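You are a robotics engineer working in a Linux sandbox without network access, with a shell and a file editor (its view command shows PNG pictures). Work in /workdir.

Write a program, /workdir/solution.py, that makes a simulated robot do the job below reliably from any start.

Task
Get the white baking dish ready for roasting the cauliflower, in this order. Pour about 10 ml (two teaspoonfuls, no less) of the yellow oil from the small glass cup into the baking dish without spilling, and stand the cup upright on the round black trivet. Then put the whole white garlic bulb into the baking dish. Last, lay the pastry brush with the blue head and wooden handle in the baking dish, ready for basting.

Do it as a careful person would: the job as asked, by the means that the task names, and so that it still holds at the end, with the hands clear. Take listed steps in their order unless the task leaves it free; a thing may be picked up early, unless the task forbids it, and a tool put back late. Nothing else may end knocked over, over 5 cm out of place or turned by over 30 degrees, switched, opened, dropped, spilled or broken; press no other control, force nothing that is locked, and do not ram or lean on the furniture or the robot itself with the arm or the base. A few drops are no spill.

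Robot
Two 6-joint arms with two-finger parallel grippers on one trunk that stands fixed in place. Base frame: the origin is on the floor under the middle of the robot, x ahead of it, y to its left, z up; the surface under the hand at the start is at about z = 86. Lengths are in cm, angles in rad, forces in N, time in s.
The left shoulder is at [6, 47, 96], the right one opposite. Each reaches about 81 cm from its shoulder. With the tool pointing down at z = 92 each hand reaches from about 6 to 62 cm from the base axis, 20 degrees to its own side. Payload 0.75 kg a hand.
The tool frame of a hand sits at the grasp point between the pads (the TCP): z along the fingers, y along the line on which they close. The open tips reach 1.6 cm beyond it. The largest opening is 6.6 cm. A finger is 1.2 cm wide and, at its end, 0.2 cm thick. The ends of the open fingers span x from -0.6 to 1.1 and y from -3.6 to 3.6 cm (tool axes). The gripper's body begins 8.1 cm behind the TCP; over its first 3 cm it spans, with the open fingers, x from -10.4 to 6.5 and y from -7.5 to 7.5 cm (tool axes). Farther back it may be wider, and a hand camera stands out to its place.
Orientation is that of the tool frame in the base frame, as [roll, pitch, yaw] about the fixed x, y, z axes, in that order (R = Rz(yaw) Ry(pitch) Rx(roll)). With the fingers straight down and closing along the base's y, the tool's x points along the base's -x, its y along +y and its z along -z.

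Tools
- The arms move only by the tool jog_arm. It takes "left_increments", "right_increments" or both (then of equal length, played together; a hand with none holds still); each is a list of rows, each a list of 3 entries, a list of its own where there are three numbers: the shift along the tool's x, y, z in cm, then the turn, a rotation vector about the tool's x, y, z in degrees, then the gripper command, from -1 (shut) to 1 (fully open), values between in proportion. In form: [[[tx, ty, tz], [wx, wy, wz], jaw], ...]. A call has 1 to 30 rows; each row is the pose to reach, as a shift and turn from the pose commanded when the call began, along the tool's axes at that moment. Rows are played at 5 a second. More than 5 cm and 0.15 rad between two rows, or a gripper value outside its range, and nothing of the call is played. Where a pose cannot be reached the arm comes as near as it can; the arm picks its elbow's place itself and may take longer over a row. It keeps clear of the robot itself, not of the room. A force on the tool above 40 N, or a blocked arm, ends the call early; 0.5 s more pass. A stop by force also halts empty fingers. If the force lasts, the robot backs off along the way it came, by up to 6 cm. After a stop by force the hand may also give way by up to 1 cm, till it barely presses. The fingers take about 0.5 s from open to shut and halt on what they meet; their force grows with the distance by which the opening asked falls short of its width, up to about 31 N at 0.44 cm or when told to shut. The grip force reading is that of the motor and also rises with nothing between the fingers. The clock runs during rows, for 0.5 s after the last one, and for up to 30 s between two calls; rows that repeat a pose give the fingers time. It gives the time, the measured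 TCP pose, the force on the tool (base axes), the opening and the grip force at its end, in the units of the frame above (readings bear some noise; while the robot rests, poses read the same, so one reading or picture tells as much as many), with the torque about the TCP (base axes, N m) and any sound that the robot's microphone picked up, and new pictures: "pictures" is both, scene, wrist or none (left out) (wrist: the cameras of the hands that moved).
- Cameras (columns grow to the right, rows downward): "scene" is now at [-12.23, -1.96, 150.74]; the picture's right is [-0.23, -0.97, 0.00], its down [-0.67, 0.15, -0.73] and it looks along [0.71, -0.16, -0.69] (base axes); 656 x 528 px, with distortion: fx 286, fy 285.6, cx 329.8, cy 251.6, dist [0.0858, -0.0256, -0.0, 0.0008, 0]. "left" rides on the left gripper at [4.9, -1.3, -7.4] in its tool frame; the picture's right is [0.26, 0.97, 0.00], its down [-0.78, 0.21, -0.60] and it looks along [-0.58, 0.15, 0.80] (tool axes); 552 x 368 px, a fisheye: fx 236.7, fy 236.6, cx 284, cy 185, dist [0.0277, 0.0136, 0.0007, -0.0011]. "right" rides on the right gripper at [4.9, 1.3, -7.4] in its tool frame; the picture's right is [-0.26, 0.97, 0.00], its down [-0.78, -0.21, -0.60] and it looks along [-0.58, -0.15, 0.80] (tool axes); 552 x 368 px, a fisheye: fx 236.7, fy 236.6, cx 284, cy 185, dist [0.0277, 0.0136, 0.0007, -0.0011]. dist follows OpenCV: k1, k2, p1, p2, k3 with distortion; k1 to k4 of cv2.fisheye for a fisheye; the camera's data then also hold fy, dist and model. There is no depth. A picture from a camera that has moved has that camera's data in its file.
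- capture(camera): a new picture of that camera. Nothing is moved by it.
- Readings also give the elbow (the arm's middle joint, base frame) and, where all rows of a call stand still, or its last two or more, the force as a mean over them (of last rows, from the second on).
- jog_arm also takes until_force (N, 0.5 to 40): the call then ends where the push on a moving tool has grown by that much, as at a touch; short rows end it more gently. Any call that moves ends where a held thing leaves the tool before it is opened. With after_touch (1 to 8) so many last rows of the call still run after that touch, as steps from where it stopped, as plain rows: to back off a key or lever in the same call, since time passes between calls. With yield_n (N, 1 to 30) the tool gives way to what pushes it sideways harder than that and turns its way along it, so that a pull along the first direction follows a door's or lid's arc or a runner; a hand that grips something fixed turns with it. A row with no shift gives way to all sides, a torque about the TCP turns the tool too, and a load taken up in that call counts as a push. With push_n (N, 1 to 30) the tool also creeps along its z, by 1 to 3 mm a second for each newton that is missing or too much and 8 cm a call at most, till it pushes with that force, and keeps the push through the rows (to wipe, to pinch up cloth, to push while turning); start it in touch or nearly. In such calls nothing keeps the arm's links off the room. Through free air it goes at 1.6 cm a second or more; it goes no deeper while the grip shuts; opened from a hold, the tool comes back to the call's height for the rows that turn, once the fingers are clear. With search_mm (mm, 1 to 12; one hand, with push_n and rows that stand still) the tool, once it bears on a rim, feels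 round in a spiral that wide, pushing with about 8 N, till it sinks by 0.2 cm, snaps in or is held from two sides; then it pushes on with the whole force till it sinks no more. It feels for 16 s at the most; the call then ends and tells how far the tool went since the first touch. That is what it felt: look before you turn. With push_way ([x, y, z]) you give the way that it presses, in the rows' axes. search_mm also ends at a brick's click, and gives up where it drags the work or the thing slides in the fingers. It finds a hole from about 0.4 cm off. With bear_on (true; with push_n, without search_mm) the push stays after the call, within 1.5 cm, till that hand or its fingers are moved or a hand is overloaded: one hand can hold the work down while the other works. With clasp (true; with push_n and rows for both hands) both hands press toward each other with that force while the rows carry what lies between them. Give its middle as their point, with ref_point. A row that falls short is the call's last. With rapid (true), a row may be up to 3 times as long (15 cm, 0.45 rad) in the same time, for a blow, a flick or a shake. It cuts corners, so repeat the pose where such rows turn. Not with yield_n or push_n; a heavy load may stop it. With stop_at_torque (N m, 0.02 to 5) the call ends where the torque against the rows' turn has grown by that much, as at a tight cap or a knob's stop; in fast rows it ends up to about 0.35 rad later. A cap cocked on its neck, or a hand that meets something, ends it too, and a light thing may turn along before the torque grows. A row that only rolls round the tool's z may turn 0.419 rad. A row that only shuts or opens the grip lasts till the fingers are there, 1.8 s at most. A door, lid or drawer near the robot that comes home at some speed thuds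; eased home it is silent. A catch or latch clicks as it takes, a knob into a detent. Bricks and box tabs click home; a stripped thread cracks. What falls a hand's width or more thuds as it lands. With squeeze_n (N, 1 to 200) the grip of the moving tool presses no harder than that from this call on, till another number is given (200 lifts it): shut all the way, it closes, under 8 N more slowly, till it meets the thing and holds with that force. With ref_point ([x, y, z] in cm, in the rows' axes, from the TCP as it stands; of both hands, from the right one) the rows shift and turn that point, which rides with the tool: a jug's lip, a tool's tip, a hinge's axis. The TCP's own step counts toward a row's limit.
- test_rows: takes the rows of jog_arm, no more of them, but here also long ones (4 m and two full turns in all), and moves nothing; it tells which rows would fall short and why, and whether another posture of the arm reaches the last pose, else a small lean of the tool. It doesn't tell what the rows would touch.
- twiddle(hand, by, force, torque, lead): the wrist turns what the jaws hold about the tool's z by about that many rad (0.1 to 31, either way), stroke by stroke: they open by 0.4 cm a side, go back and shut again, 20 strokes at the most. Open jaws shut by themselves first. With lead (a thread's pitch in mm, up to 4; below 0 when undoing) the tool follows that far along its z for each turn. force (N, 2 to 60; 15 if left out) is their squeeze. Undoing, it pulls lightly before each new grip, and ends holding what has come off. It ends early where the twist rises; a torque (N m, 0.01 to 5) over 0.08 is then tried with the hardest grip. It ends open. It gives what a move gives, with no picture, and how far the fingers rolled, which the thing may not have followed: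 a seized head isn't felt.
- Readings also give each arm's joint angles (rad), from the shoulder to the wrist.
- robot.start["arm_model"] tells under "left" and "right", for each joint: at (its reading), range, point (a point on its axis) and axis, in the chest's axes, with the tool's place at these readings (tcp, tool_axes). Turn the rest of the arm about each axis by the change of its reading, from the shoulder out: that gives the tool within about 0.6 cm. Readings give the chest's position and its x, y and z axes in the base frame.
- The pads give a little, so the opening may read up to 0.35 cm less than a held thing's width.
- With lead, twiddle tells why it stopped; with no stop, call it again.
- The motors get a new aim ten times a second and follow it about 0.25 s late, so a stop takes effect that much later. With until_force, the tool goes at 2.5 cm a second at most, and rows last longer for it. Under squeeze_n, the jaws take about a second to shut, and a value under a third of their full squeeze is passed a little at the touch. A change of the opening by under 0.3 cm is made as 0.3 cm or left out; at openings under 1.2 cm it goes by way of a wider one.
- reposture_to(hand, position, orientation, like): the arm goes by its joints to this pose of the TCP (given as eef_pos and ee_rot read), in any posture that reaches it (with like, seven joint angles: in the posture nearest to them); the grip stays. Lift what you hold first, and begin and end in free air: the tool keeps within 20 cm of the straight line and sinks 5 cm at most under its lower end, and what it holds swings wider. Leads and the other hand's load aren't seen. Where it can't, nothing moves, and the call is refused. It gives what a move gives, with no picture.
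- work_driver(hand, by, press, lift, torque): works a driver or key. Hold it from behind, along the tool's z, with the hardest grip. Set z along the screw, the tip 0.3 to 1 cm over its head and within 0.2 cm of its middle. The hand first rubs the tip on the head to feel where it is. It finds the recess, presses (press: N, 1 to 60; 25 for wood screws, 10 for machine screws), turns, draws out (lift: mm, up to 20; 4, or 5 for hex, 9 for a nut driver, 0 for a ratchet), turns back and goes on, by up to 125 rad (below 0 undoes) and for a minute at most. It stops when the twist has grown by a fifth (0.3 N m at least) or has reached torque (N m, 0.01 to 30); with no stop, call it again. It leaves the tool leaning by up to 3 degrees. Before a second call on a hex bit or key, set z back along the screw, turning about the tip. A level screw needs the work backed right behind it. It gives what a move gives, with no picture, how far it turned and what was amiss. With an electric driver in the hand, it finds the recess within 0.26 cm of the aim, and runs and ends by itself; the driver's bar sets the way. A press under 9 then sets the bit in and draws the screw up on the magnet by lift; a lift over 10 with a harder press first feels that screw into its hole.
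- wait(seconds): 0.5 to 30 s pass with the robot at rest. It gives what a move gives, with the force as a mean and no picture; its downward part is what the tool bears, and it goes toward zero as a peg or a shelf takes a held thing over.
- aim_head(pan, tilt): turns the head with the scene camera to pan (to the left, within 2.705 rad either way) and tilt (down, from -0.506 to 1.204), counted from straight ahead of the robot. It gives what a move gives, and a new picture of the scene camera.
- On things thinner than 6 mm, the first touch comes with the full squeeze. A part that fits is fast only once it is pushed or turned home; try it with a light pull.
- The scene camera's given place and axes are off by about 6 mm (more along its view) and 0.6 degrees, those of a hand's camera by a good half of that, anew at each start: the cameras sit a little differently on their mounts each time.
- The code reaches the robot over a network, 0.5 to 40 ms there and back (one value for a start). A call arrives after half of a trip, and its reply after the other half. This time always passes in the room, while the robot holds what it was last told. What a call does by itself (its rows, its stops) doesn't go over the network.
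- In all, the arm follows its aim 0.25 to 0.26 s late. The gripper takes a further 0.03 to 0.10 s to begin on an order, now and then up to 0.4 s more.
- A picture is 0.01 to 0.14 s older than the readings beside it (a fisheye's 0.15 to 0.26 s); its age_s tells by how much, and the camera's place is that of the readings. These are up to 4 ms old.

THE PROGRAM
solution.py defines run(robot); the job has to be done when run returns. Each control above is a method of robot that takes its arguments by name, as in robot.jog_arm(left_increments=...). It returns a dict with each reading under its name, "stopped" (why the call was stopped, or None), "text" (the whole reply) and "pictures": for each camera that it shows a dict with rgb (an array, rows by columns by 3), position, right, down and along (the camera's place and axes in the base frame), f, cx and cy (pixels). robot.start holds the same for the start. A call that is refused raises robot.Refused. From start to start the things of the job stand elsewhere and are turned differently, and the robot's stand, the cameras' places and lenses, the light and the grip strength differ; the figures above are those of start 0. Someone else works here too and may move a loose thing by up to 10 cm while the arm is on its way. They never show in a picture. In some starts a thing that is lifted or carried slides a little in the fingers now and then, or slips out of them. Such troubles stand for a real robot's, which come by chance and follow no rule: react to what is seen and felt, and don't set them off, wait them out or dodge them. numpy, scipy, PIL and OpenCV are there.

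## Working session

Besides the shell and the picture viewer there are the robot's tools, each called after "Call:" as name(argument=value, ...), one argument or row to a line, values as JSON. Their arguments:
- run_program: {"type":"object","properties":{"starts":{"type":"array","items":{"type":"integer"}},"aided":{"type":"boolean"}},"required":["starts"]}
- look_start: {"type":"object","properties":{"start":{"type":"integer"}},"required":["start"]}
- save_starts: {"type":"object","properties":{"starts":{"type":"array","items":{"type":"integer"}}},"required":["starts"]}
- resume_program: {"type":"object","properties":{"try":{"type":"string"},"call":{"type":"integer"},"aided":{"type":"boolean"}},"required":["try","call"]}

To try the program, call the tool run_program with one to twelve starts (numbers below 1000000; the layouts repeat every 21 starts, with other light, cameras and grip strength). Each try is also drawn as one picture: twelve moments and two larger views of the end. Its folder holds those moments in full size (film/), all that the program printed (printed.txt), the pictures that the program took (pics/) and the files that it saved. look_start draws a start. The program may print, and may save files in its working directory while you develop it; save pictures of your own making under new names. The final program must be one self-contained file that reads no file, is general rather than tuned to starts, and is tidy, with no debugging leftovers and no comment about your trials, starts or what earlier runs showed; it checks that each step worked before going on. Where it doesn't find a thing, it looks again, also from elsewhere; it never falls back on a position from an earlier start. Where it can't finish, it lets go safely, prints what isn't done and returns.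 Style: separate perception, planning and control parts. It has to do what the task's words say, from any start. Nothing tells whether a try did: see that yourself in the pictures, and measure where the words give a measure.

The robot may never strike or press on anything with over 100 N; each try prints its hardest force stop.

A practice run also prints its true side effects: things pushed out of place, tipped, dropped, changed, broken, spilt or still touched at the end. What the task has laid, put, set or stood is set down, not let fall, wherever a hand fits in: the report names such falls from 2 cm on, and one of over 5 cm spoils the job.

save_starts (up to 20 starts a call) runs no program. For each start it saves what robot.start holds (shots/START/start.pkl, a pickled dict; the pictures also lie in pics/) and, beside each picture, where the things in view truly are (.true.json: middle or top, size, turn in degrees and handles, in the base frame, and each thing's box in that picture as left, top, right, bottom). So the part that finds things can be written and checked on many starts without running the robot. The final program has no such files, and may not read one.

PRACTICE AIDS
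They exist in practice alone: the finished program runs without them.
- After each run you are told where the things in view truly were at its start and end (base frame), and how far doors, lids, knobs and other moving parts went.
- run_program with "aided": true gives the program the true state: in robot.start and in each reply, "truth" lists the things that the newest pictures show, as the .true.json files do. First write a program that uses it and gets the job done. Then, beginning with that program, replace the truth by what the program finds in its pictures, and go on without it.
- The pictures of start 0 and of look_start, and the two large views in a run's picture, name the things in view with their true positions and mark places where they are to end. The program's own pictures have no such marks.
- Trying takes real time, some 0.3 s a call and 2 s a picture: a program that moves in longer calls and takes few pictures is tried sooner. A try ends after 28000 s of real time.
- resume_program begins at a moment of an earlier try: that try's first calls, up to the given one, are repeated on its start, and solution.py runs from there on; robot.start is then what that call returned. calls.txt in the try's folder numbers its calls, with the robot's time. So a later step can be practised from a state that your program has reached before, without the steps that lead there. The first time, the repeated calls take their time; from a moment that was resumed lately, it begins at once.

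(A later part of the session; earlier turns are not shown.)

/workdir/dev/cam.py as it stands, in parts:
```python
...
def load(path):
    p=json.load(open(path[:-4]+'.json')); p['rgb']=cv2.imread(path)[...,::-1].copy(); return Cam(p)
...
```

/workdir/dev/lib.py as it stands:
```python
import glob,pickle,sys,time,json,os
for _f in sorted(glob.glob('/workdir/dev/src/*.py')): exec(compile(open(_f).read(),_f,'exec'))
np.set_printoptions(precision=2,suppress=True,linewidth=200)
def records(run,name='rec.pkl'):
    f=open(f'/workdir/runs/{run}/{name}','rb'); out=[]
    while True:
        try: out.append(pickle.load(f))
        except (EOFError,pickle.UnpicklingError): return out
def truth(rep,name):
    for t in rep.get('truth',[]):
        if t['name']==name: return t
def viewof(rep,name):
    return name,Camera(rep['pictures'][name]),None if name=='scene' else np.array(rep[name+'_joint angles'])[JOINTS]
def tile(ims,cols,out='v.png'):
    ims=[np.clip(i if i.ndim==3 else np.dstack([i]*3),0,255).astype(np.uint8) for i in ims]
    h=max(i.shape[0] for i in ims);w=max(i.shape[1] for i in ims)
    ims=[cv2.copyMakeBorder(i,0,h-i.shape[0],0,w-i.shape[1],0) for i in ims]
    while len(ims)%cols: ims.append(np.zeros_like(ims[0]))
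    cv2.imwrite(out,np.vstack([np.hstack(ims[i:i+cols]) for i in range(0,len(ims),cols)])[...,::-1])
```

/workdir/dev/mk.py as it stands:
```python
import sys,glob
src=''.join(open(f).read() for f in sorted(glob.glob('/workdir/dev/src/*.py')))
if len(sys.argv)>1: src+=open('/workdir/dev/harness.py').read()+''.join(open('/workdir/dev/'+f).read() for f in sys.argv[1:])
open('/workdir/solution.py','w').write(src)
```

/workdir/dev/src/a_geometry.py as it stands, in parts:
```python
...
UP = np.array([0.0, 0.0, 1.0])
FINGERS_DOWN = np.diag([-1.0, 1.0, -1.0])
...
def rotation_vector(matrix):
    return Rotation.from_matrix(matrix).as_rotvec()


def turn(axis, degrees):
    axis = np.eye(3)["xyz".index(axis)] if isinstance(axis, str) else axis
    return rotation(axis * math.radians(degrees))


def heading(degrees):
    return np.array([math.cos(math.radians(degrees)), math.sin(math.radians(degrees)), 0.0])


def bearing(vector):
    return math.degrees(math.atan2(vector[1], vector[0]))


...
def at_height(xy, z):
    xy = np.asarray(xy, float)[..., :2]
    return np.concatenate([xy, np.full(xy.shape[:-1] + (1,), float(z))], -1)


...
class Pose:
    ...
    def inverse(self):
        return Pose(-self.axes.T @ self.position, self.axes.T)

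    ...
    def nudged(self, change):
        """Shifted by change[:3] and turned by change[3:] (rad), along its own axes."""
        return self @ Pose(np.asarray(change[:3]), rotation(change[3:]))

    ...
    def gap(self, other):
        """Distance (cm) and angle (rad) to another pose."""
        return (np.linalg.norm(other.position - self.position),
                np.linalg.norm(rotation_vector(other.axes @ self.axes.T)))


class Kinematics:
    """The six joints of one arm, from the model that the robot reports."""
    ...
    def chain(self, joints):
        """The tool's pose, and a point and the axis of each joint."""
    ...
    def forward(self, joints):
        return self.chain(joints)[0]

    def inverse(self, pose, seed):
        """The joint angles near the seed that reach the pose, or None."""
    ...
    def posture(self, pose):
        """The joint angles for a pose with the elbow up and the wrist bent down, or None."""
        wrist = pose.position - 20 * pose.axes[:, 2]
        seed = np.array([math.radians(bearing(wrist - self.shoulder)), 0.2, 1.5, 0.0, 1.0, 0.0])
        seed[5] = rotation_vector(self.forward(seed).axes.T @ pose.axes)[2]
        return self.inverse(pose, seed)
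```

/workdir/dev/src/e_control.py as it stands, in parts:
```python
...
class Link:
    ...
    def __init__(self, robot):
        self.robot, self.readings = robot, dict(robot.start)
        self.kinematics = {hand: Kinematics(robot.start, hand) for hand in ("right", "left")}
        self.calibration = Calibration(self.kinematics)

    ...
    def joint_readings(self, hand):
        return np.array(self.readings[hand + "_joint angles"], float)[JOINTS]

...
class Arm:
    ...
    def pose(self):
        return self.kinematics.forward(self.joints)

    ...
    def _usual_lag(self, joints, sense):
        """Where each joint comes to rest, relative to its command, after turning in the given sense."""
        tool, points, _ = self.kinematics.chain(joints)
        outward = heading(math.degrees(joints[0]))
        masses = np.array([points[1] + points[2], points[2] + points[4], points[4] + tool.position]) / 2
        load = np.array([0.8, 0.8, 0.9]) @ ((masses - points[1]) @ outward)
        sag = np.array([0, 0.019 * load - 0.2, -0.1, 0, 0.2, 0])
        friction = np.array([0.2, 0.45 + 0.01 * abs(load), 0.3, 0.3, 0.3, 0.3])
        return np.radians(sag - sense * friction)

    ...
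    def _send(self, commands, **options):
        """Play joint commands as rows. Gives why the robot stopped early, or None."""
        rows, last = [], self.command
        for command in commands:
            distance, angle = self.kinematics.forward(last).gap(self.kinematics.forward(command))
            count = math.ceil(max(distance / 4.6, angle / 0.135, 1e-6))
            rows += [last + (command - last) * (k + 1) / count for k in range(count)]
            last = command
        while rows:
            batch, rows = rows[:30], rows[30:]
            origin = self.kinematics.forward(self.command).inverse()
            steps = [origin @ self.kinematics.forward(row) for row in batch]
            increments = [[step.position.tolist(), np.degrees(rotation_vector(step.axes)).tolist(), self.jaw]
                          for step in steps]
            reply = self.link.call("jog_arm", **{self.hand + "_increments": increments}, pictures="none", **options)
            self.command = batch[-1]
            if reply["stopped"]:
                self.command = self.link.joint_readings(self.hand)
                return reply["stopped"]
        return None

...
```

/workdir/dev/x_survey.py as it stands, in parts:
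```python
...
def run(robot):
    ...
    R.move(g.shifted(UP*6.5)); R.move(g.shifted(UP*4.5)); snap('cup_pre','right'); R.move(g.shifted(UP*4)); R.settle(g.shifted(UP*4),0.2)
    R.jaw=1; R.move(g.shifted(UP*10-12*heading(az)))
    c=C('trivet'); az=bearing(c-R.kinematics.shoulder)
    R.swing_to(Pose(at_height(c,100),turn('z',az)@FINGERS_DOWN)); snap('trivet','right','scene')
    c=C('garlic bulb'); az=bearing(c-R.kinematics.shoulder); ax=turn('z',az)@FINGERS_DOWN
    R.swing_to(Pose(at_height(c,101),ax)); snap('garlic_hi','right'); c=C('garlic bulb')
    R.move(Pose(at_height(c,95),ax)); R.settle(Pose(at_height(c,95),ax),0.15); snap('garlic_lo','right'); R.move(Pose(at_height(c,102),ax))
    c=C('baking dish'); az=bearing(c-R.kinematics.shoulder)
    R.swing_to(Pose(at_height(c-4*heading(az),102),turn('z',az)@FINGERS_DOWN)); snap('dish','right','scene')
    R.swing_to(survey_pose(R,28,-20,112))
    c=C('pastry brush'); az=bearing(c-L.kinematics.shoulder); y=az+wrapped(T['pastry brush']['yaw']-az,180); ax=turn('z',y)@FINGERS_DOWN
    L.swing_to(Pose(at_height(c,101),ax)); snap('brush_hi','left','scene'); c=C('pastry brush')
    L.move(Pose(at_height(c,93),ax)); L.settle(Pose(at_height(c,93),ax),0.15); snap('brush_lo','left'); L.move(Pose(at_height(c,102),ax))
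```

```bash
cd /workdir/dev; cat > t.py <<'E'
from lib import *
st=pickle.load(open('../shots/0/start.pkl','rb')); k=Kinematics(st,'left'); side=-1
def sp(reach,inward,z,lean=0,roll=0,tilt=0):
    return Pose(at_height(k.shoulder+reach*heading(side*inward),z), turn('z',side*inward)@turn('x',side*tilt)@turn('y',-lean)@FINGERS_DOWN@turn('z',side*roll))
p=sp(40,30,101,0,-50)
seed=np.array([math.radians(-30),0.2,1.5,0,1,0]); print(k.forward(seed)); seed[5]=rotation_vector(k.forward(seed).axes.T@p.axes)[2]; print(seed,k.limits)
joints=seed.copy()
for i in range(12):
    tool, points, axes = k.chain(joints)
    error = np.r_[p.position - tool.position, 20 * rotation_vector(p.axes @ tool.axes.T)]
    jacobian = np.r_[np.cross(axes, tool.position - points).T, 20 * axes.T]
    step = np.linalg.solve(jacobian.T @ jacobian + 0.05 * np.eye(6), jacobian.T @ error)
    joints += step * min(1.0, 0.3 / np.abs(step).max()); print(joints,error)
print(k.posture(p))
E
python t.py; cat ../runs/013_start0/log.txt
```

```text
Pose(position=array([ 49.38,  72.03, 102.29]), axes=array([[-0.78, -0.5 ,  0.37],
       [-0.45,  0.87,  0.21],
       [-0.43, -0.  , -0.9 ]]))
[-0.52  0.2   1.5   0.    1.    1.88] [[-3.05  3.05]
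 [-1.82  1.22]
 [ 0.03  3.11]
 [-3.05  3.05]
 [-1.83  2.2 ]
 [-3.05  3.05]]
[-0.44  0.13  1.59 -0.09  0.99  2.18] [ -8.73 -45.04  -1.29 -11.3   -2.21  48.54]
[-0.36  0.08  1.66 -0.17  1.01  2.48] [ -7.95 -41.83  -1.2  -10.7   -2.12  44.94]
[-0.27  0.05  1.7  -0.25  1.05  2.78] [ -7.2  -38.72  -1.14 -10.09  -2.06  41.4 ]
[-0.17  0.02  1.72 -0.3   1.12  3.08] [ -6.45 -35.56  -1.1   -9.44  -2.    37.79]
[-0.07  0.02  1.73 -0.33  1.2   3.38] [ -5.68 -32.24  -1.06  -8.74  -1.96  34.04]
[ 0.03  0.02  1.72 -0.33  1.29  3.68] [ -4.86 -28.69  -1.01  -7.94  -1.9   30.09]
[ 0.13  0.03  1.7  -0.3   1.38  3.98] [ -3.99 -24.85  -0.94  -7.02  -1.84  25.94]
[ 0.23  0.06  1.67 -0.25  1.45  4.28] [ -3.09 -20.76  -0.84  -5.99  -1.75  21.61]
[ 0.31  0.08  1.63 -0.18  1.5   4.58] [ -2.21 -16.49  -0.72  -4.84  -1.64  17.14]
[ 0.39  0.11  1.59 -0.1   1.52  4.88] [ -1.38 -12.11  -0.58  -3.61  -1.47  12.59]
[ 0.46  0.13  1.57 -0.03  1.5   5.18] [-0.64 -7.7  -0.41 -2.3  -1.2   7.99]
[0.52 0.15 1.55 0.01 1.45 5.41] [-0.04 -3.26 -0.23 -0.93 -0.79  3.37]
None
#2 t4.0 r [ 32.31 -56.59 112.  ] err [-0.06 -0.33 -0.28] [ 0.8 -0.5  0.1] q [-0.37 -0.25  1.64  0.02  1.74 -0.02] lag [-1.1  1.2  0.2  0.9 -0.2 -1. ] w 6.6 0.1 F [12.3, -3.0, 7.1] 
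#3 t5.2 l [ 33.89  49.43 112.  ] err [ 0.03 -0.05 -0.1 ] [-0.1 -0.5 -0.4] q [-0.09 -0.25  1.64  0.    1.74 -0.01] lag [ 0.2 -0.6  0.1  0.1 -0.2 -0. ] w 6.6 0.1 F [1.2, -0.8, 6.6] 
#5 t6.9 l [ 36.81  32.62 109.  ] err [-0.02 -0.18 -0.17] [0.4 0.5 0.4] q [ 0.44 -0.05  1.54 -0.    1.67  0.01] lag [ 0.2 -0.1 -0.  -0.1  0.4  0.4] w 6.6 0.0 F [-10.7, 6.4, -6.4] 
#7 t9.2 l [ 42.25  30.09 101.  ] err [ 0.04 -0.05  0.17] [ 0.1 -0.1 -0.3] q [ 0.44  0.15  1.55 -0.    1.45  0.87] lag [ 0.3 -0.1 -0.5 -0.5  0.6  0. ] w 6.6 0.1 F [-2.5, 1.7, 3.3] 
```

```bash
cd /workdir/dev; python - <<'E'
import re
p='src/a_geometry.py'; s=open(p).read()
s=s.replace("seed = np.array([math.radians(bearing(wrist - self.shoulder)), 0.2,","seed = np.array([math.radians(bearing(wrist - self.shoulder)) * self.axes[0, 2], 0.2,")
s=s.replace("seed[5] = rotation_vector(self.forward(seed).axes.T @ pose.axes)[2]","tool, _, axes = self.chain(seed)\n        seed[5] = rotation_vector(pose.axes @ tool.axes.T) @ axes[5]")
open(p,'w').write(s)
p='src/e_control.py'; s=open(p).read()
s=s.replace("tool, points, _ = self.kinematics.chain(joints)\n        outward = heading(math.degrees(joints[0]))","tool, points, axes = self.kinematics.chain(joints)\n        outward = np.cross(axes[1], UP)")
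open(p,'w').write(s)
E
cat > fake.py <<'E'
# kinematic stand-in for the robot: catches crashes and unreachable poses offline
import sys,os,runpy,pickle,json,numpy as np
os.makedirs('/tmp/fake',exist_ok=True); os.chdir('/tmp/fake')
G=runpy.run_path('/workdir/solution.py'); G=G['run'].__globals__
class Fake:
    class Refused(Exception): pass
    def __init__(s,n):
        s.start=pickle.load(open(f'/workdir/shots/{n}/start.pkl','rb')); th={}
        for c in ('scene','right','left'):
            for t in json.load(open(f'/workdir/shots/{n}/pics/000_{c}.true.json'))['things']: th[t['name']]=t
        s.start['truth']=list(th.values()); s.r=dict(s.start); s.K={h:G['Kinematics'](s.start,h) for h in('left','right')}
    def jog_arm(s,**kw):
        for h in s.K:
            if h+'_increments' in kw:
                rows=kw[h+'_increments']; assert 0<len(rows)<=30
                q=np.array(s.r[h+'_joint angles'])[G['JOINTS']]; p=s.K[h].forward(q); last=p
                for t,w,j in rows:
                    n=p.nudged(np.r_[t,np.radians(w)]); d,a=last.gap(n); assert d<5 and a<.15,(d,a); last=n
                    q=s.K[h].inverse(n,q); assert q is not None
                    if abs(q[4])<0.15: print('near singular',q)
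                s.r[h+'_joint angles']=np.insert(q,2,0).tolist(); s.r['time_s']=round(s.r['time_s']+len(rows)/5+.5,1)
        return dict(s.r)
    def __getattr__(s,n): return lambda **kw: dict(s.r)
G['Calibration'].fit=lambda s,v: {'right':999,'left':999,'scene':999}
for n in sys.argv[1:]:
    f=Fake(n)
    try: G['run'](f); print(n,'ok',f.r['time_s'])
    except (G['Trouble'],KeyError) as e: print(n,repr(e))
E
python mk.py x_survey.py; python fake.py 0 1 3 4 5 7 8 9 10 11 12 13 2>&1 | grep -v 999; python - <<'E'
import pickle
print(pickle.load(open('/workdir/shots/0/start.pkl','rb'))['arm_model']['left']['axis'])
E
```

```text
0 ok 66.5
1 ok 67.0
3 ok 69.8
4 Trouble('the right arm cannot reach [ 34.   7. 102.]')
5 ok 69.0
7 ok 64.7
8 ok 66.0
9 ok 66.6
10 Trouble('the right arm cannot reach [ 33.   1. 102.]')
11 Trouble('the right arm cannot reach [ 39.   8. 102.]')
12 ok 69.1
13 ok 69.1
[[0.0, 0.0, -1.0], [0.0013, 1.0, 0.0], [0.0, 0.0, 0.0], [0.0013, 1.0, 0.0], [-0.9484, 0.0012, -0.3171], [0.0012, 1.0, 0.0002], [0.0068, -0.0002, 1.0]]
```

```bash
cd /workdir/dev; sed -i "s/R.swing_to(Pose(at_height(c-4\*heading(az),102),turn('z',az)@FINGERS_DOWN))/R.swing_to(Pose(at_height(c-4*heading(az),101),turn('z',az)@turn('y',-20)@FINGERS_DOWN))/" x_survey.py; python mk.py x_survey.py; python fake.py 0 1 3 4 5 7 8 9 10 11 12 13 2>&1 | grep -v 999 | tr '\n' ';'
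```

```text
0 ok 66.3;1 ok 67.0;3 ok 69.8;4 ok 68.5;5 ok 69.0;7 ok 64.7;8 ok 66.0;9 ok 66.6;10 ok 67.9;11 Trouble('the right arm cannot reach [ 39.   8. 101.]');12 ok 68.9;13 ok 68.9;
```

Call:
run_program(
  starts=[0,1,3,4,5,7,8,9,10,11],
  aided=true,
)

```text
start 0: the program ran to its end; ended at 86 s after 65 calls; force stops 0; side effects: none; picture: runs/014_start0/film.png
truly, at the start (base frame, cm): glass oil cup middle [78.0, -29.3, 88.2], turned 175.0 degrees; baking dish middle [35.4, -1.8, 88.7], turned -171.0 degrees; trivet middle [35.0, -48.8, 86.9], turned 35.0 degrees; garlic bulb middle [34.1, -29.1, 88.6], turned 96.0 degrees; pastry brush middle [46.0, 23.8, 86.6], turned -42.0 degrees; hot plate dial middle [59.4, 50.5, 89.2], turned to -0.0 degrees (shut 0.0, open -240.0); seasoning dish middle [58.2, -26.8, 87.2], turned -91.0 degrees; pepper dish middle [58.8, -14.8, 87.2], turned -90.0 degrees
truly, at the end (base frame, cm): glass oil cup middle [78.0, -29.3, 88.2], turned 175.0 degrees; baking dish middle [35.4, -1.8, 88.7], turned -171.0 degrees; trivet middle [35.0, -48.8, 86.9], turned 35.0 degrees; garlic bulb middle [34.1, -29.1, 88.6], turned 96.0 degrees; pastry brush middle [46.0, 23.8, 86.6], turned -42.0 degrees; hot plate dial middle [59.4, 50.5, 89.2], turned to -0.0 degrees (shut 0.0, open -240.0); salt dish middle [59.0, -4.0, 87.2], turned -91.0 degrees; cauliflower middle [77.6, 15.5, 91.2], turned -90.0 degrees; teaspoon middle [57.5, -63.0, 86.7], turned -86.0 degrees; steel pot middle [73.5, 53.5, 99.9], turned -90.0 degrees; parmesan bowl middle [79.0, 0.7, 88.2], turned -90.0 degrees; hot plate middle [73.4, 53.5, 89.7], turned -90.0 degrees; pepper dish middle [58.8, -14.8, 87.2], turned -90.0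 degrees
truly, parts that move: hot plate dial turns from 0 (shut) to -240 (open) degrees: -0 at the start, -0 to -0 on the way, -0 at the end
{'right': 1128, 'left': 821, 'scene': 409} 20

start 1: the program ran to its end; ended at 82 s after 61 calls; force stops 0; side effects: none; picture: runs/014_start1/film.png
truly, at the start (base frame, cm): glass oil cup middle [75.5, -28.5, 88.2], turned 64.0 degrees; baking dish middle [38.0, -6.0, 88.7], turned -90.0 degrees; trivet middle [54.5, -41.7, 86.9], turned 79.0 degrees; garlic bulb middle [38.2, -35.6, 88.6], turned -128.0 degrees; pastry brush middle [40.0, 20.0, 86.6], turned -10.0 degrees; hot plate dial middle [59.4, 50.5, 89.2], turned to -0.0 degrees (shut 0.0, open -240.0); steel pot middle [73.5, 53.5, 99.9], turned -90.0 degrees; seasoning dish middle [58.2, -26.8, 87.2], turned -91.0 degrees; pepper dish middle [58.8, -14.8, 87.2], turned -90.0 degrees; hot plate middle [73.4, 53.5, 89.7], turned -90.0 degrees; salt dish middle [59.0, -4.0, 87.2], turned -91.0 degrees
truly, at the end (base frame, cm): glass oil cup middle [75.5, -28.5, 88.2], turned 64.0 degrees; baking dish middle [38.0, -6.0, 88.7], turned -90.0 degrees; trivet middle [54.5, -41.7, 86.9], turned 79.0 degrees; garlic bulb middle [38.2, -35.6, 88.6], turned -128.0 degrees; pastry brush middle [40.0, 20.0, 86.6], turned -10.0 degrees; salt dish middle [59.0, -4.0, 87.2], turned -91.0 degrees; teaspoon middle [57.5, -63.0, 86.7], turned -86.0 degrees; hot plate dial middle [59.4, 50.5, 89.2], turned to -0.0 degrees (shut 0.0, open -240.0); cauliflower middle [77.6, 15.5, 91.2], turned -90.0 degrees; pepper dish middle [58.8, -14.8, 87.2], turned -90.0 degrees
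truly, parts that move: hot plate dial turns from 0 (shut) to -240 (open) degrees: -0 at the start, -0 to -0 on the way, -0 at the end
{'right': 701, 'left': 1138, 'scene': 291} 18

start 3: the program ran to its end; ended at 82 s after 59 calls; force stops 0; side effects: none; picture: runs/014_start3/film.png
truly, at the start (base frame, cm): glass oil cup middle [73.1, -24.3, 88.2], turned -148.0 degrees; baking dish middle [37.9, -0.7, 88.7], turned -86.0 degrees; trivet middle [54.7, -42.9, 86.9], turned -177.0 degrees; garlic bulb middle [38.2, -35.4, 88.6], turned 175.0 degrees; pastry brush middle [46.8, 27.6, 86.6], turned -155.0 degrees; seasoning dish middle [58.2, -26.8, 87.2], turned -91.0 degrees; pepper dish middle [58.8, -14.8, 87.2], turned -90.0 degrees; salt dish middle [59.0, -4.0, 87.2], turned -91.0 degrees
truly, at the end (base frame, cm): glass oil cup middle [73.1, -24.3, 88.2], turned -148.0 degrees; baking dish middle [37.9, -0.7, 88.7], turned -86.0 degrees; trivet middle [54.7, -42.9, 86.9], turned -177.0 degrees; garlic bulb middle [38.2, -35.4, 88.6], turned 175.0 degrees; pastry brush middle [46.8, 27.6, 86.6], turned -155.0 degrees; hot plate dial middle [59.4, 50.5, 89.2], turned to -0.0 degrees (shut 0.0, open -240.0); cauliflower middle [77.6, 15.5, 91.2], turned -90.0 degrees; salt dish middle [59.0, -4.0, 87.2], turned -91.0 degrees; teaspoon middle [57.5, -63.0, 86.7], turned -86.0 degrees; steel pot middle [73.5, 53.5, 99.9], turned -90.0 degrees; hot plate middle [73.4, 53.5, 89.7], turned -90.0 degrees; parmesan bowl middle [79.0, 0.7, 88.2], turned -90.0 degrees
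truly, parts that move: hot plate dial turns from 0 (shut) to -240 (open) degrees: -0 at the start, -0 to -0 on the way, -0 at the end
{'right': 483, 'left': 1036, 'scene': 415} 17

start 4: the program ran to its end; ended at 89 s after 65 calls; force stops 2, the hardest at 40 N; side effects: none; picture: runs/014_start4/film.png
truly, at the start (base frame, cm): glass oil cup middle [74.1, -18.3, 88.2], turned 172.0 degrees; baking dish middle [35.5, 10.4, 88.7], turned -174.0 degrees; trivet middle [36.5, -36.1, 86.9], turned 33.0 degrees; garlic bulb middle [35.8, -16.8, 88.6], turned -123.0 degrees; pastry brush middle [47.6, 36.7, 86.6], turned 139.0 degrees; salt dish middle [59.0, 6.0, 87.2], turned -91.0 degrees; teaspoon middle [57.5, -53.0, 86.7], turned -86.0 degrees; pepper dish middle [58.8, -4.8, 87.2], turned -90.0 degrees
truly, at the end (base frame, cm): glass oil cup middle [74.1, -18.3, 88.2], turned 172.0 degrees; baking dish middle [35.5, 10.4, 88.7], turned -174.0 degrees; trivet middle [36.5, -36.1, 86.9], turned 33.0 degrees; garlic bulb middle [35.8, -16.8, 88.6], turned -123.0 degrees; pastry brush middle [47.6, 36.7, 86.6], turned 139.0 degrees; hot plate dial middle [59.4, 60.5, 89.2], turned to -0.0 degrees (shut 0.0, open -240.0); cauliflower middle [77.6, 25.4, 91.2], turned -90.0 degrees; teaspoon middle [57.5, -53.0, 86.7], turned -86.0 degrees; salt dish middle [59.0, 6.0, 87.2], turned -91.0 degrees; steel pot middle [73.5, 63.5, 99.9], turned -90.0 degrees; hot plate middle [73.4, 63.5, 89.7], turned -90.0 degrees; whisk middle [68.0, -66.5, 88.3], turned 2.0 degrees; parmesan bowl middle [79.0, 10.6, 88.2], turned -90.0 degrees
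truly, parts that move: hot plate dial turns from 0 (shut) to -240 (open) degrees: -0 at the start, -0 to -0 on the way, -0 at the end
{'right': 1550, 'left': 614, 'scene': 616} 10

start 5: the program ran to its end; ended at 83 s after 61 calls; force stops 0; side effects: none; picture: runs/014_start5/film.png
truly, at the start (base frame, cm): glass oil cup middle [74.3, -26.7, 88.2], turned -59.0 degrees; baking dish middle [37.1, -2.6, 88.7], turned 113.0 degrees; trivet middle [52.2, -40.7, 86.9], turned 179.0 degrees; garlic bulb middle [38.7, -27.6, 88.6], turned 3.0 degrees; pastry brush middle [43.2, 28.6, 86.6], turned 128.0 degrees; seasoning dish middle [58.2, -26.8, 87.2], turned -91.0 degrees; pepper dish middle [58.8, -14.8, 87.2], turned -90.0 degrees; salt dish middle [59.0, -4.0, 87.2], turned -91.0 degrees
truly, at the end (base frame, cm): glass oil cup middle [74.3, -26.7, 88.2], turned -59.0 degrees; baking dish middle [37.1, -2.6, 88.7], turned 113.0 degrees; trivet middle [52.2, -40.7, 86.9], turned 179.0 degrees; garlic bulb middle [38.7, -27.6, 88.6], turned 3.0 degrees; pastry brush middle [43.2, 28.6, 86.6], turned 128.0 degrees; hot plate dial middle [59.4, 50.5, 89.2], turned to -0.0 degrees (shut 0.0, open -240.0); teaspoon middle [57.5, -63.0, 86.7], turned -86.0 degrees; cauliflower middle [77.6, 15.5, 91.2], turned -90.0 degrees; steel pot middle [73.5, 53.5, 99.9], turned -90.0 degrees; salt dish middle [59.0, -4.0, 87.2], turned -91.0 degrees; hot plate middle [73.4, 53.5, 89.7], turned -90.0 degrees
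truly, parts that move: hot plate dial turns from 0 (shut) to -240 (open) degrees: -0 at the start, -0 to -0 on the way, -0 at the end
{'right': 493, 'left': 883, 'scene': 232} 19

start 7: the program ran to its end; ended at 77 s after 60 calls; force stops 0; side effects: none; picture: runs/014_start7/film.png
truly, at the start (base frame, cm): glass oil cup middle [69.8, -26.6, 88.2], turned 34.0 degrees; baking dish middle [35.4, -9.8, 88.7], turned 1.0 degrees; trivet middle [34.8, -50.0, 86.9], turned -5.0 degrees; garlic bulb middle [38.6, -29.1, 88.6], turned 160.0 degrees; pastry brush middle [46.4, 23.7, 86.6], turned 20.0 degrees; hot plate dial middle [59.4, 50.5, 89.2], turned to -0.0 degrees (shut 0.0, open -240.0); seasoning dish middle [58.2, -26.9, 87.2], turned -91.0 degrees; steel pot middle [73.5, 53.5, 99.9], turned -90.0 degrees; teaspoon middle [57.5, -63.0, 86.7], turned -86.0 degrees; hot plate middle [73.4, 53.5, 89.7], turned -90.0 degrees; pepper dish middle [58.8, -14.8, 87.2], turned -90.0 degrees
truly, at the end (base frame, cm): glass oil cup middle [69.8, -26.6, 88.2], turned 34.0 degrees; baking dish middle [35.4, -9.8, 88.7], turned 1.0 degrees; trivet middle [34.8, -50.0, 86.9], turned -5.0 degrees; garlic bulb middle [38.6, -29.1, 88.6], turned 160.0 degrees; pastry brush middle [46.4, 23.7, 86.6], turned 20.0 degrees; hot plate dial middle [59.4, 50.5, 89.2], turned to -0.0 degrees (shut 0.0, open -240.0); salt dish middle [59.0, -4.0, 87.2], turned -91.0 degrees; cauliflower middle [77.6, 15.4, 91.2], turned -90.0 degrees; teaspoon middle [57.5, -63.0, 86.7], turned -86.0 degrees; steel pot middle [73.5, 53.5, 99.9], turned -90.0 degrees; parmesan bowl middle [79.0, 0.6, 88.2], turned -90.0 degrees; hot plate middle [73.4, 53.5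, 89.7], turned -90.0 degrees; pepper dish middle [58.8, -14.8, 87.2], turned -90.0 degrees
truly, parts that move: hot plate dial turns from 0 (shut) to -240 (open) degrees: -0 at the start, -0 to -0 on the way, -0 at the end
{'right': 1054, 'left': 1971, 'scene': 593} 9

start 8: the program ran to its end; ended at 86 s after 64 calls; force stops 0; side effects: none; picture: runs/014_start8/film.png
truly, at the start (base frame, cm): glass oil cup middle [72.7, -23.3, 88.2], turned -14.0 degrees; baking dish middle [34.9, -8.9, 88.7], turned 174.0 degrees; trivet middle [41.8, -47.2, 86.9], turned -14.0 degrees; garlic bulb middle [33.6, -28.2, 88.6], turned 72.0 degrees; pastry brush middle [43.1, 18.0, 86.6], turned 161.0 degrees; hot plate dial middle [59.4, 50.5, 89.2], turned to -0.0 degrees (shut 0.0, open -240.0); steel pot middle [73.5, 53.5, 99.9], turned -90.0 degrees; seasoning dish middle [58.2, -26.9, 87.2], turned -91.0 degrees; hot plate middle [73.4, 53.5, 89.7], turned -90.0 degrees; pepper dish middle [58.8, -14.8, 87.2], turned -90.0 degrees
truly, at the end (base frame, cm): glass oil cup middle [72.7, -23.3, 88.2], turned -14.0 degrees; baking dish middle [34.9, -8.9, 88.7], turned 174.0 degrees; trivet middle [41.8, -47.2, 86.9], turned -14.0 degrees; garlic bulb middle [33.6, -28.2, 88.6], turned 72.0 degrees; pastry brush middle [43.1, 18.0, 86.6], turned 161.0 degrees; salt dish middle [59.0, -4.0, 87.2], turned -91.0 degrees; cauliflower middle [77.6, 15.4, 91.2], turned -90.0 degrees; teaspoon middle [57.5, -63.0, 86.7], turned -86.0 degrees; hot plate dial middle [59.4, 50.5, 89.2], turned to -0.0 degrees (shut 0.0, open -240.0); pepper dish middle [58.8, -14.8, 87.2], turned -90.0 degrees; parmesan bowl middle [79.0, 0.6, 88.2], turned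 -90.0 degrees
truly, parts that move: hot plate dial turns from 0 (shut) to -240 (open) degrees: -0 at the start, -0 to -0 on the way, -0 at the end
{'right': 553, 'left': 1748, 'scene': 603} 18

start 9: the program ran to its end; ended at 87 s after 65 calls; force stops 1, the hardest at 40 N; side effects: none; picture: runs/014_start9/film.png
truly, at the start (base frame, cm): glass oil cup middle [78.8, -28.2, 88.2], turned 127.0 degrees; baking dish middle [36.2, -12.8, 88.7], turned 173.0 degrees; trivet middle [41.0, -50.5, 86.9], turned -9.0 degrees; garlic bulb middle [34.5, -30.3, 88.6], turned -168.0 degrees; pastry brush middle [34.5, 28.2, 86.6], turned -82.0 degrees; hot plate dial middle [59.4, 50.5, 89.2], turned to -0.0 degrees (shut 0.0, open -240.0); steel pot middle [73.5, 53.5, 99.9], turned -90.0 degrees; seasoning dish middle [58.2, -26.9, 87.2], turned -91.0 degrees; hot plate middle [73.4, 53.5, 89.7], turned -90.0 degrees; teaspoon middle [57.5, -63.0, 86.7], turned -86.0 degrees; pepper dish middle [58.8, -14.8, 87.2], turned -90.0 degrees
truly, at the end (base frame, cm): glass oil cup middle [78.8, -28.2, 88.2], turned 127.0 degrees; baking dish middle [36.2, -12.8, 88.7], turned 173.0 degrees; trivet middle [41.0, -50.5, 86.9], turned -9.0 degrees; garlic bulb middle [34.5, -30.3, 88.6], turned -168.0 degrees; pastry brush middle [34.5, 28.2, 86.6], turned -82.0 degrees; hot plate dial middle [59.4, 50.5, 89.2], turned to -0.0 degrees (shut 0.0, open -240.0); teaspoon middle [57.5, -63.0, 86.7], turned -86.0 degrees; salt dish middle [59.0, -4.0, 87.2], turned -91.0 degrees
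truly, parts that move: hot plate dial turns from 0 (shut) to -240 (open) degrees: -0 at the start, -0 to -0 on the way, -0 at the end
{'right': 1067, 'left': 1443, 'scene': 674} 19

start 10: the program ran to its end; ended at 87 s after 63 calls; force stops 0; side effects: none; picture: runs/014_start10/film.png
truly, at the start (base frame, cm): glass oil cup middle [68.8, -24.1, 88.2], turned 179.0 degrees; baking dish middle [34.5, 4.5, 88.7], turned -2.0 degrees; trivet middle [42.1, -39.1, 86.9], turned 171.0 degrees; garlic bulb middle [30.7, -15.1, 88.6], turned -101.0 degrees; pastry brush middle [40.2, 30.0, 86.6], turned 159.0 degrees; salt dish middle [59.0, 1.0, 87.2], turned -91.0 degrees; pepper dish middle [58.8, -9.8, 87.2], turned -90.0 degrees; teaspoon middle [57.5, -58.0, 86.7], turned -86.0 degrees
truly, at the end (base frame, cm): glass oil cup middle [68.8, -24.1, 88.2], turned 179.0 degrees; baking dish middle [34.5, 4.5, 88.7], turned -2.0 degrees; trivet middle [42.1, -39.1, 86.9], turned 171.0 degrees; garlic bulb middle [30.7, -15.1, 88.6], turned -101.0 degrees; pastry brush middle [40.2, 30.0, 86.6], turned 159.0 degrees; hot plate dial middle [59.4, 55.5, 89.2], turned to -0.0 degrees (shut 0.0, open -240.0); teaspoon middle [57.5, -58.0, 86.7], turned -86.0 degrees; salt dish middle [59.0, 1.0, 87.2], turned -91.0 degrees; cauliflower middle [77.6, 20.4, 91.2], turned -90.0 degrees; steel pot middle [73.5, 58.5, 99.9], turned -90.0 degrees; whisk middle [68.0, -71.5, 88.3], turned 2.0 degrees
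truly, parts that move: hot plate dial turns from 0 (shut) to -240 (open) degrees: -0 at the start, -0 to -0 on the way, -0 at the end
{'right': 731, 'left': 1708, 'scene': 511} 18

start 11: the program crashed; ended at 71 s after 51 calls; force stops 0; side effects: none; picture: runs/014_start11/film.png
truly, at the start (base frame, cm): glass oil cup middle [68.4, -10.6, 88.2], turned -23.0 degrees; baking dish middle [40.8, 11.9, 88.7], turned -89.0 degrees; trivet middle [38.9, -30.5, 86.9], turned -87.0 degrees; garlic bulb middle [30.7, -11.4, 88.6], turned 26.0 degrees; pastry brush middle [36.7, 36.1, 86.6], turned 2.0 degrees; salt dish middle [59.0, 11.0, 87.2], turned -91.0 degrees; teaspoon middle [57.5, -48.0, 86.7], turned -86.0 degrees; pepper dish middle [58.8, 0.2, 87.2], turned -90.0 degrees
truly, at the end (base frame, cm): glass oil cup middle [68.4, -10.6, 88.2], turned -23.0 degrees; baking dish middle [40.8, 11.9, 88.7], turned -89.0 degrees; trivet middle [38.9, -30.5, 86.9], turned -87.0 degrees; garlic bulb middle [30.7, -11.4, 88.6], turned 26.0 degrees; pastry brush middle [36.7, 36.1, 86.6], turned 2.0 degrees; seasoning dish middle [58.2, -11.9, 87.2], turned -91.0 degrees; pepper dish middle [58.8, 0.2, 87.2], turned -90.0 degrees; hot plate dial middle [59.4, 65.5, 89.2], turned to -0.0 degrees (shut 0.0, open -240.0); salt dish middle [59.0, 11.0, 87.2], turned -91.0 degrees
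truly, parts that move: hot plate dial turns from 0 (shut) to -240 (open) degrees: -0 at the start, -0 to -0 on the way, -0 at the end
{'right': 1577, 'left': 380, 'scene': 253} 19
Traceback (most recent call last):
  File "solution.py", line 555, in run
    R.swing_to(Pose(at_height(c-4*heading(az),101),turn('z',az)@turn('y',-20)@FINGERS_DOWN)); snap('dish','right','scene')
    ~~~~~~~~~~^^^^^^^^^^^^^^^^^^^^^^^^^^^^^^^^^^^^^^^^^^^^^^^^^^^^^^^^^^^^^^^^^^^^^^^^^^^^^^
  File "solution.py", line 456, in swing_to
    raise Trouble(f"the {self.hand} arm cannot reach {np.round(pose.position)}")
<run_path>.Trouble: the right arm cannot reach [ 39.   8. 101.]
```

```bash
cd /workdir/runs; cat 014_start0/log.txt | cut -c1-200
```

```text
#2 t4.1 r [ 32.31 -56.59 112.  ] err [-0.16 -0.34 -0.34] [ 0.7 -0.3  0.1] q [-0.37 -0.25  1.65  0.01  1.74 -0.02] lag [-1.1  1.1  0.4  0.8 -0.2 -1. ] w 6.6 0.1 F [13.1, -3.3, 8.2] 
#3 t5.2 l [ 33.89  49.43 112.  ] err [-0.01  0.   -0.08] [-0.1 -0.7 -0.3] q [-0.09 -0.25  1.64  0.    1.74 -0.01] lag [ 0.1 -0.8  0.2  0.1 -0.3 -0. ] w 6.6 0.1 F [1.3, -0.7, 6.6] 
#5 t6.9 l [ 36.81  32.62 109.  ] err [-0.   -0.22 -0.11] [0.5 0.3 0.3] q [ 0.45 -0.05  1.54 -0.01  1.67  0.01] lag [ 0.3 -0.  -0.1 -0.2  0.4  0.4] w 6.6 0.0 F [-10.7, 6.5, -6.9] 
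#7 t9.2 l [ 42.25  30.09 101.  ] err [ 0.03 -0.27  0.41] [-0.3 -0.6 -0.5] q [0.44 0.14 1.55 0.   1.44 0.87] lag [ 0.5 -0.4 -0.4 -0.3  0.2  0. ] w 6.6 0.0 F [-1.7, -0.4, 4.8] 
#9 t13.2 l [ 40.64  26.99 101.  ] err [ 0.1   0.15 -0.16] [ 0.1 -0.   0.7] q [ 0.52  0.15  1.56 -0.    1.44 -0.86] lag [-0.1 -0.2 -0.1 -0.4 -0.1  0.6] w 6.6 0.2 F [-2.7, 2.4, -0.1] 
#11 t15.5 l [ 41.24  17.42 104.  ] err [ 0.05  0.08 -0.12] [ 0.4  0.2 -0.3] q [ 0.7   0.6   0.78 -0.01  2.03 -0.01] lag [-0.   0.3 -0.2 -0.6  0.2 -0.3] w 6.6 0.1 F [-17.9, 16.9, -10.0] 
#13 t18.0 l [ 43.68  20.61 102.  ] err [0.11 0.15 0.38] [ 0.3 -0.8 -0. ] q [ 0.45  0.09  1.68  0.45  1.   -0.26] lag [ 0.3  1.6 -0.4 -0.9  0.1  0.5] w 6.6 0.0 F [14.7, -8.3, 3.7] 
#15 t20.1 l [ 38.91  27.99 102.  ] err [0.18 0.   0.11] [-0.1 -0.7  0.1] q [ 0.72 -0.01  1.76 -0.4   1.29  0.26] lag [-0.   1.4 -0.3 -0.2 -0.3  0.2] w 6.6 0.1 F [12.3, -8.2, 0.8] 
#17 t22.3 l [ 33.89  49.43 112.  ] err [-0.15 -0.23 -0.22] [-0.5  0.3 -0.4] q [-0.09 -0.25  1.64  0.01  1.75 -0.01] lag [ 0.4  0.8  0.5 -0.2 -0.2  0.2] w 6.6 0.0 F [1.2, -1.8, -7.5] 
#18 t24.2 r [ 40.47 -40.93 110.  ] err [-0.04 -0.38 -0.03] [ 0.5  0.4 -0.2] q [ 0.16 -0.02  1.47  0.01  1.71 -0.01] lag [-1.1 -0.2  0.3  0.8  0.4 -1. ] w 6.6 0.1 F [-12.5, -3.0, -6.8] 
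#20 t26.5 r [ 46.57 -36.14 102.  ] err [-0.13  0.09  0.18] [ 0.1 -0.4  0.2] q [0.27 0.2  1.44 0.   1.5  0.87] lag [-0.6 -0.6  0.6  0.6 -0.  -0.7] w 6.6 0.1 F [-9.6, -3.7, -1.8] 
#22 t30.2 r [ 47.59 -41.17 102.  ] err [-0.08  0.34 -0.03] [0.  0.2 0.2] q [ 0.15  0.21  1.43  0.    1.5  -0.87] lag [-0.1 -0.3  0.4  0.6  0.  -0.2] w 6.6 0.1 F [-15.1, -1.1, -6.4] 
#24 t32.6 r [ 47.69 -27.57 106.  ] err [0.12 0.46 0.01] [-0.1 -0.6 -0.4] q [ 0.45  0.64  0.64 -0.    2.12  0.01] lag [-0.1  0.5 -0.8  0.5  0.1  0.1] w 6.6 0.0 F [-21.2, -11.1, -10.3] 
#26 t34.3 r [ 53.68 -21.66 101.  ] err [-0.04  0.23  0.91] [ 0.2 -0.6 -0.3] q [ 0.49  0.63  0.76 -0.    1.65  0.01] lag [-0.   2.7 -1.6  0.4  1.2  0.2] w 6.6 0.1 F [16.3, 8.5, 3.9] 
#28 t36.0 r [ 61.63 -24.53 100.  ] err [ 0.05 -0.    0.14] [0.2 0.  0. ] q [ 0.5   0.56  1.06 -0.41  1.08  0.14] lag [-0.3  2.7 -1.2  0.8  0.9 -0.4] w 6.6 0.0 F [24.3, 12.0, 3.3] 
#30 t38.1 r [ 61.06 -32.26 100.  ] err [-0.54  0.56 -0.21] [0.6 0.5 0.3] q [ 0.14  0.47  1.21  0.43  1.09 -0.17] lag [ 0.1  1.9  0.3  0.4 -0.3 -0.1] w 6.6 0.1 F [22.6, 3.5, 2.9] 
#32 t39.9 r [ 60.78 -35.37 100.  ] err [-0.32 -0.21 -0.01] [ 0.1  0.6 -0.5] q [0.21 0.63 0.84 0.   1.51 0.01] lag [-0.4 -0.2  0.5  0.8  0.1 -0. ] w 6.6 0.0 F [-24.9, -6.8, -9.1] 
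cal [-1.58  0.1   0.18  5.16  0.04  2.23] [0.17 0.23 0.2 ] [ 0.28 -0.02  0.03]
cal [ 0.2   0.27 -0.35 -0.66  1.17  1.87] [-0.12  0.18  0.18] [-0.4  -0.02 -0.04]
#34 t52.0 r [ 67.32 -31.93  99.  ] err [-0.01  0.13  0.36] [ 0.1 -0.5  0.1] q [ 0.24  0.59  1.05 -0.    0.89 -0.  ] lag [-0.2  2.1 -0.2  0.7  0.6 -0.1] w 6.6 0.0 F [24.0, 6.8, 2.4] 
psi 46
#36 t54.2 r [ 75.78 -26.54  95.93] err [ 0.11  0.34 -0.01] [ 0.4  0.4 -0. ] q [ 0.25  1.    0.5   0.19  0.83 -0.6 ] lag [-0.1  1.5 -2.6  0.1  1.5  0.7] w 3.3 0.0 F [-31.3, -8.8, -4.9] 
#37 t55.3 r [ 75.78 -26.54  93.93] err [0.31 0.44 0.6 ] [ 0.1 -0.5  0.6] q [ 0.25  1.    0.56  0.21  0.76 -0.64] lag [ 0.2  4.2 -4.1  0.1  2.5  0.3] w 3.3 0.0 F [33.2, 9.7, 1.7] 
#39 t56.6 r [ 75.78 -26.54  93.43] err [0.03 0.21 0.74] [ 0.5 -1.   0.1] q [ 0.25  0.96  0.65  0.21  0.7  -0.64] lag [ 0.2  2.8 -0.7  0.5  0.7  0.2] w 3.3 0.0 F [-0.6, -0.1, -6.4] 
#40 t57.7 r [ 75.78 -26.54  93.43] err [-0.03 -0.09  0.38] [-0.4  0.1 -0.1] q [ 0.25  0.97  0.63  0.2   0.73 -0.63] lag [ 0.2  0.8 -1.4  0.   0.8  0.3] w 3.3 0.0 F [-24.5, -7.6, -0.9] 
#41 t58.8 r [ 75.78 -26.54  93.43] err [0.08 0.01 0.46] [-0.  -0.3 -0.1] q [ 0.25  0.97  0.63  0.2   0.72 -0.64] lag [ 0.2  0.8 -1.6  0.   1.4  0.5] w 3.3 0.1 F [-5.8, -0.5, 3.0] 
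#42 t59.9 r [ 75.78 -26.54  93.43] err [ 0.21 -0.02  0.4 ] [ 0.4 -0.8 -0.1] q [ 0.25  0.97  0.63  0.21  0.71 -0.64] lag [ 0.1  0.8 -1.2  0.5  0.7  0.2] w 3.3 0.1 F [8.6, 2.4, 4.8] 
#43 t62.0 r [ 64.13 -29.41  99.43] err [-0.23 -0.1  -0.38] [-0.2 -0.2 -0. ] q [ 0.25  0.4   1.47  0.3   0.46 -0.75] lag [-0.1  2.1  0.2  0.5 -0.2 -0.2] w 6.6 0.1 F [20.5, 5.5, 0.4] 
#44 t64.7 r [ 35.  -48.8 100. ] err [-0.02  0.27 -0.3 ] [ 0.4 -0.5  0.4] q [-0.06 -0.21  2.01  0.01  1.33 -0.01] lag [ 0.4  0.7  0.5  0.8 -0.6 -0.1] w 6.6 0.1 F [13.1, 1.1, 0.5] 
#47 t66.7 r [ 34.1 -29.1 101. ] err [-0.51 -0.66 -0.48] [-0.5  0.1  0. ] q [ 0.56 -0.09  1.86 -0.01  1.38 -0.01] lag [-0.4 -0.7  0.9  0.2 -0.9 -0.3] w 6.6 0.1 F [-9.9, -7.1, -6.1] 
#49 t68.2 r [ 34.1 -29.1  95. ] err [ 0.11 -0.02  0.64] [ 0.3 -0.9  0.1] q [ 0.57 -0.03  1.96 -0.    1.2  -0.  ] lag [-0.3 -1.1 -0.1  0.2  0.5 -0.2] w 6.6 0.0 F [1.2, 0.6, 6.2] 
#50 t69.3 r [ 34.1 -29.1  95. ] err [ 0.12  0.05 -0.  ] [ 0.1 -0.3  0. ] q [ 0.57 -0.02  1.97 -0.    1.19 -0.  ] lag [-0.3 -0.7 -0.1  0.3  0.1 -0.2] w 6.6 0.1 F [-0.1, -0.7, 5.2] 
#52 t70.8 r [ 34.1 -29.1 102. ] err [-0.18 -0.09 -0.21] [-0.4  0.7  0.3] q [ 0.57 -0.07  1.8   0.    1.43 -0.01] lag [-0.3  1.2  0.3  0.4 -0.2 -0.5] w 6.6 0.1 F [-0.4, 1.8, -9.4] 
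#53 t73.0 r [ 33.22  -5.15 101.  ] err [ 0.03 -0.22 -0.31] [-0.5 -0.1  0. ] q [ 0.99  0.25  1.45 -0.01  1.09 -0.  ] lag [-0.4 -0.6  0.8  0.   0.1 -0.2] w 6.6 0.2 F [-2.3, -6.0, 0.4] 
#56 t77.1 r [ 32.31 -56.59 112.  ] err [ 0.22 -0.26 -0.41] [ 0.6  0.3 -0.4] q [-0.36 -0.23  1.64  0.01  1.75 -0.  ] lag [-0.4  1.5  0.1  0.8 -0.7 -0.4] w 6.6 0.1 F [12.6, -3.9, 5.2] 
#57 t79.6 l [ 46.   23.8 101. ] err [-0.24  0.59  0.08] [ 0.4 -0.3 -0. ] q [ 0.52  0.34  1.26 -0.01  1.53 -0.21] lag [-0.3 -1.1  1.8 -0.5 -0.5  0.1] w 6.6 0.0 F [-14.7, 9.3, -5.1] 
#60 t81.4 l [46.  23.8 93. ] err [-0.14  0.06 -0.2 ] [ 0.7  0.5 -0.2] q [ 0.53  0.41  1.44 -0.01  1.31 -0.21] lag [-0.  -0.3 -0.4 -0.8  0.3  0.2] w 6.6 0.0 F [2.4, -0.7, 6.1] 
#61 t82.5 l [46.  23.8 93. ] err [ 0.    0.2  -0.06] [0.1 0.5 0.3] q [ 0.52  0.41  1.44  0.    1.3  -0.21] lag [ 0.1  2.2 -0.5 -0.5  0.6  0.1] w 6.6 0.0 F [10.7, -7.0, -3.3] 
#62 t83.6 l [46.  23.8 93. ] err [0.09 0.21 0.18] [ 0.1 -0.1  0.2] q [ 0.52  0.41  1.44 -0.    1.3  -0.21] lag [-0.3  1.9 -0.6 -0.4  0.6  0.1] w 6.6 0.0 F [14.8, -8.0, -0.2] 
#63 t84.7 l [46.  23.8 93. ] err [-0.13  0.1  -0.35] [0.3 0.3 0.1] q [ 0.53  0.41  1.45 -0.    1.29 -0.21] lag [-0.2 -0.2 -0.1 -0.6  0.3  0.3] w 6.6 0.0 F [-10.5, 6.9, -0.8] 
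#65 t86.4 l [ 46.   23.8 102. ] err [ 0.25 -0.49  0.43] [-0.3 -0.7 -0.3] q [ 0.53  0.37  1.18 -0.    1.58 -0.21] lag [ 0.2  2.5 -0.4 -0.7  0.2  0.3] w 6.6 0.2 F [0.0, 1.8, -7.8] 
```

```bash
cd /workdir/runs; grep -h -B2 -A2 STOPPED 014_*/log.txt | cut -c1-260; grep -h psi 014_*/log.txt | tr '\n' ' '; cd ../dev; cat > t.py <<'E'
from lib import *
st=pickle.load(open('../shots/0/start.pkl','rb')); K={h:Kinematics(st,h) for h in('left','right')}
D=[]
for d in glob.glob('../runs/014_*'):
    for h,b,q,goal,lag,sense,jaw in records(d.split('/')[-1],'moves.pkl'):
        tool,points,axes=K[h].chain(q); out=np.cross(axes[1],UP)
        m=np.array([points[1]+points[2],points[2]+points[4],points[4]+tool.position])/2
        l2=np.array([.8,.8,.9])@((m-points[1])@out); l3=np.array([.8,.9])@((m[1:]-points[2])@out); l5=(m[2]-points[4])@out
        D.append((h=='right',d,q-b,np.degrees(lag),sense,l2,l3,l5,q[2]))
for j in range(6):
  for r in (1,0):
    S=[x for x in D if x[0]==r and x[2][j]*x[4][j]>0.02 and x[8]>0.7]
    y=np.array([x[3][j] for x in S]); s=np.array([x[4][j] for x in S]); l=np.array([x[{1:5,2:6,4:7}.get(j,5)] for x in S])
    A=np.c_[np.ones(len(y)),l,-s,-s*np.abs(l)]; c=np.linalg.lstsq(A,y,rcond=None)[0]
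    print(j,r,len(y),np.round(c,4).tolist(),'sd',round((y-A@c).std(),2),'load',l.min().round(),l.max().round())
E
python t.py
```

```text
psi 44
#36 t56.0 r [ 71.47 -15.92  95.93] err [-0.21  0.07 -0.35] [-0.4  0.5  0.5] q [ 0.41  0.99  0.51  0.16  0.87 -0.59] lag [-0.   0.3  0.9 -0.5  0.4 -0.1] w 3.29 0.1 F [-31.1, -12.9, -5.1] 
STOPPED 37 stopped in row 3 (right hand): the force on the tool passed its limit at 40 N (the readings are from after the stop); the commanded pose is now the measured one
#37 t57.5 r [ 71.47 -15.92  93.93] err [-0.02  0.05 -0.03] [-0.4  0.3  0.2] q [ 0.41  0.99  0.56  0.16  0.81 -0.6 ] lag [0. 0. 0. 0. 0. 0.] w 3.29 0.0 F [-25.6, -11.2, -4.3] stopped in row 3 (right hand): the force on the tool passed its limit at 40 N (the rea
STOPPED 39 stopped in row 3 (right hand): the force on the tool passed its limit at 40 N (the readings are from after the stop); the commanded pose is now the measured one
#39 t58.5 r [ 71.47 -15.93  93.43] err [-0.07  0.18  2.13] [ 0.7 -1.2  0.4] q [ 0.41  0.96  0.59  0.17  0.78 -0.61] lag [0. 0. 0. 0. 0. 0.] w 3.29 0.1 F [-31.7, -12.2, -3.0] stopped in row 3 (right hand): the force on the tool passed its limit at 40 N (the rea
#40 t59.7 r [ 71.47 -15.92  93.43] err [0.12 0.16 0.86] [ 0.5 -0.6 -0.1] q [ 0.41  0.98  0.58  0.17  0.78 -0.6 ] lag [ 0.   0.2 -0.9  0.1  0.4 -0.1] w 3.29 0.1 F [-15.1, -7.1, 1.8] 
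--
psi 50
#36 t53.6 r [ 76.55 -25.47  95.93] err [-0.03 -0.04 -0.21] [-0.1  0.5 -0.2] q [ 0.25  1.    0.53  0.26  0.74 -0.67] lag [ 0.1  0.6 -0.9 -0.7  0.8  0.9] w 3.3 0.1 F [-33.9, -8.3, -3.2] 
STOPPED 37 stopped in row 3 (right hand): the force on the tool passed its limit at 40 N (the readings are from after the stop); the commanded pose is now the measured one
#37 t55.0 r [ 76.55 -25.47  93.93] err [ 0.13 -0.04 -0.04] [ 0.2 -0.4  0. ] q [ 0.25  1.    0.61  0.29  0.66 -0.71] lag [0. 0. 0. 0. 0. 0.] w 3.3 0.1 F [23.3, 5.0, 2.3] stopped in row 3 (right hand): the force on the tool passed its limit at 40 N (the readings
#39 t56.2 r [ 76.55 -25.47  93.43] err [ 0.12 -0.26  1.5 ] [-0.5 -1.5  0. ] q [ 0.25  0.98  0.62  0.28  0.66 -0.72] lag [ 0.   1.7 -0.6 -0.5  0.4  0.5] w 3.3 0.0 F [13.2, 3.0, -5.5] 
psi 46 psi 38 psi 24 psi 38 psi 34 psi 44 psi 36 psi 24 psi 34 psi 50 0 1 119 [-0.514, 0.0066, -0.2784, 0.0057] sd 0.3 load 35.0 92.0
0 0 79 [-0.8586, 0.0135, -0.4355, 0.0101] sd 0.46 load 34.0 82.0
1 1 138 [-0.6961, 0.0213, 0.531, 0.0071] sd 0.38 load 35.0 92.0
1 0 97 [-0.5606, 0.0174, 0.555, 0.0071] sd 0.32 load 34.0 82.0
2 1 149 [0.9221, -0.0212, 0.0634, 0.0085] sd 0.45 load 36.0 44.0
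2 0 86 [-2.0907, 0.06, -3.2577, 0.0959] sd 0.41 load 35.0 42.0
3 1 53 [0.6166, -0.0074, -0.537, 0.0095] sd 0.47 load 35.0 90.0
3 0 36 [1.1674, -0.0199, -0.3217, 0.0103] sd 0.65 load 35.0 74.0
4 1 142 [0.0184, 0.0804, 0.2844, -0.0611] sd 0.35 load -0.0 8.0
4 0 96 [-0.045, -0.0118, 0.1491, 0.0594] sd 0.31 load -3.0 4.0
5 1 86 [-0.4573, 0.0052, -0.2744, 0.0064] sd 0.31 load 35.0 92.0
5 0 76 [-0.9962, 0.015, -0.4061, 0.0103] sd 0.43 load 34.0 82.0
```

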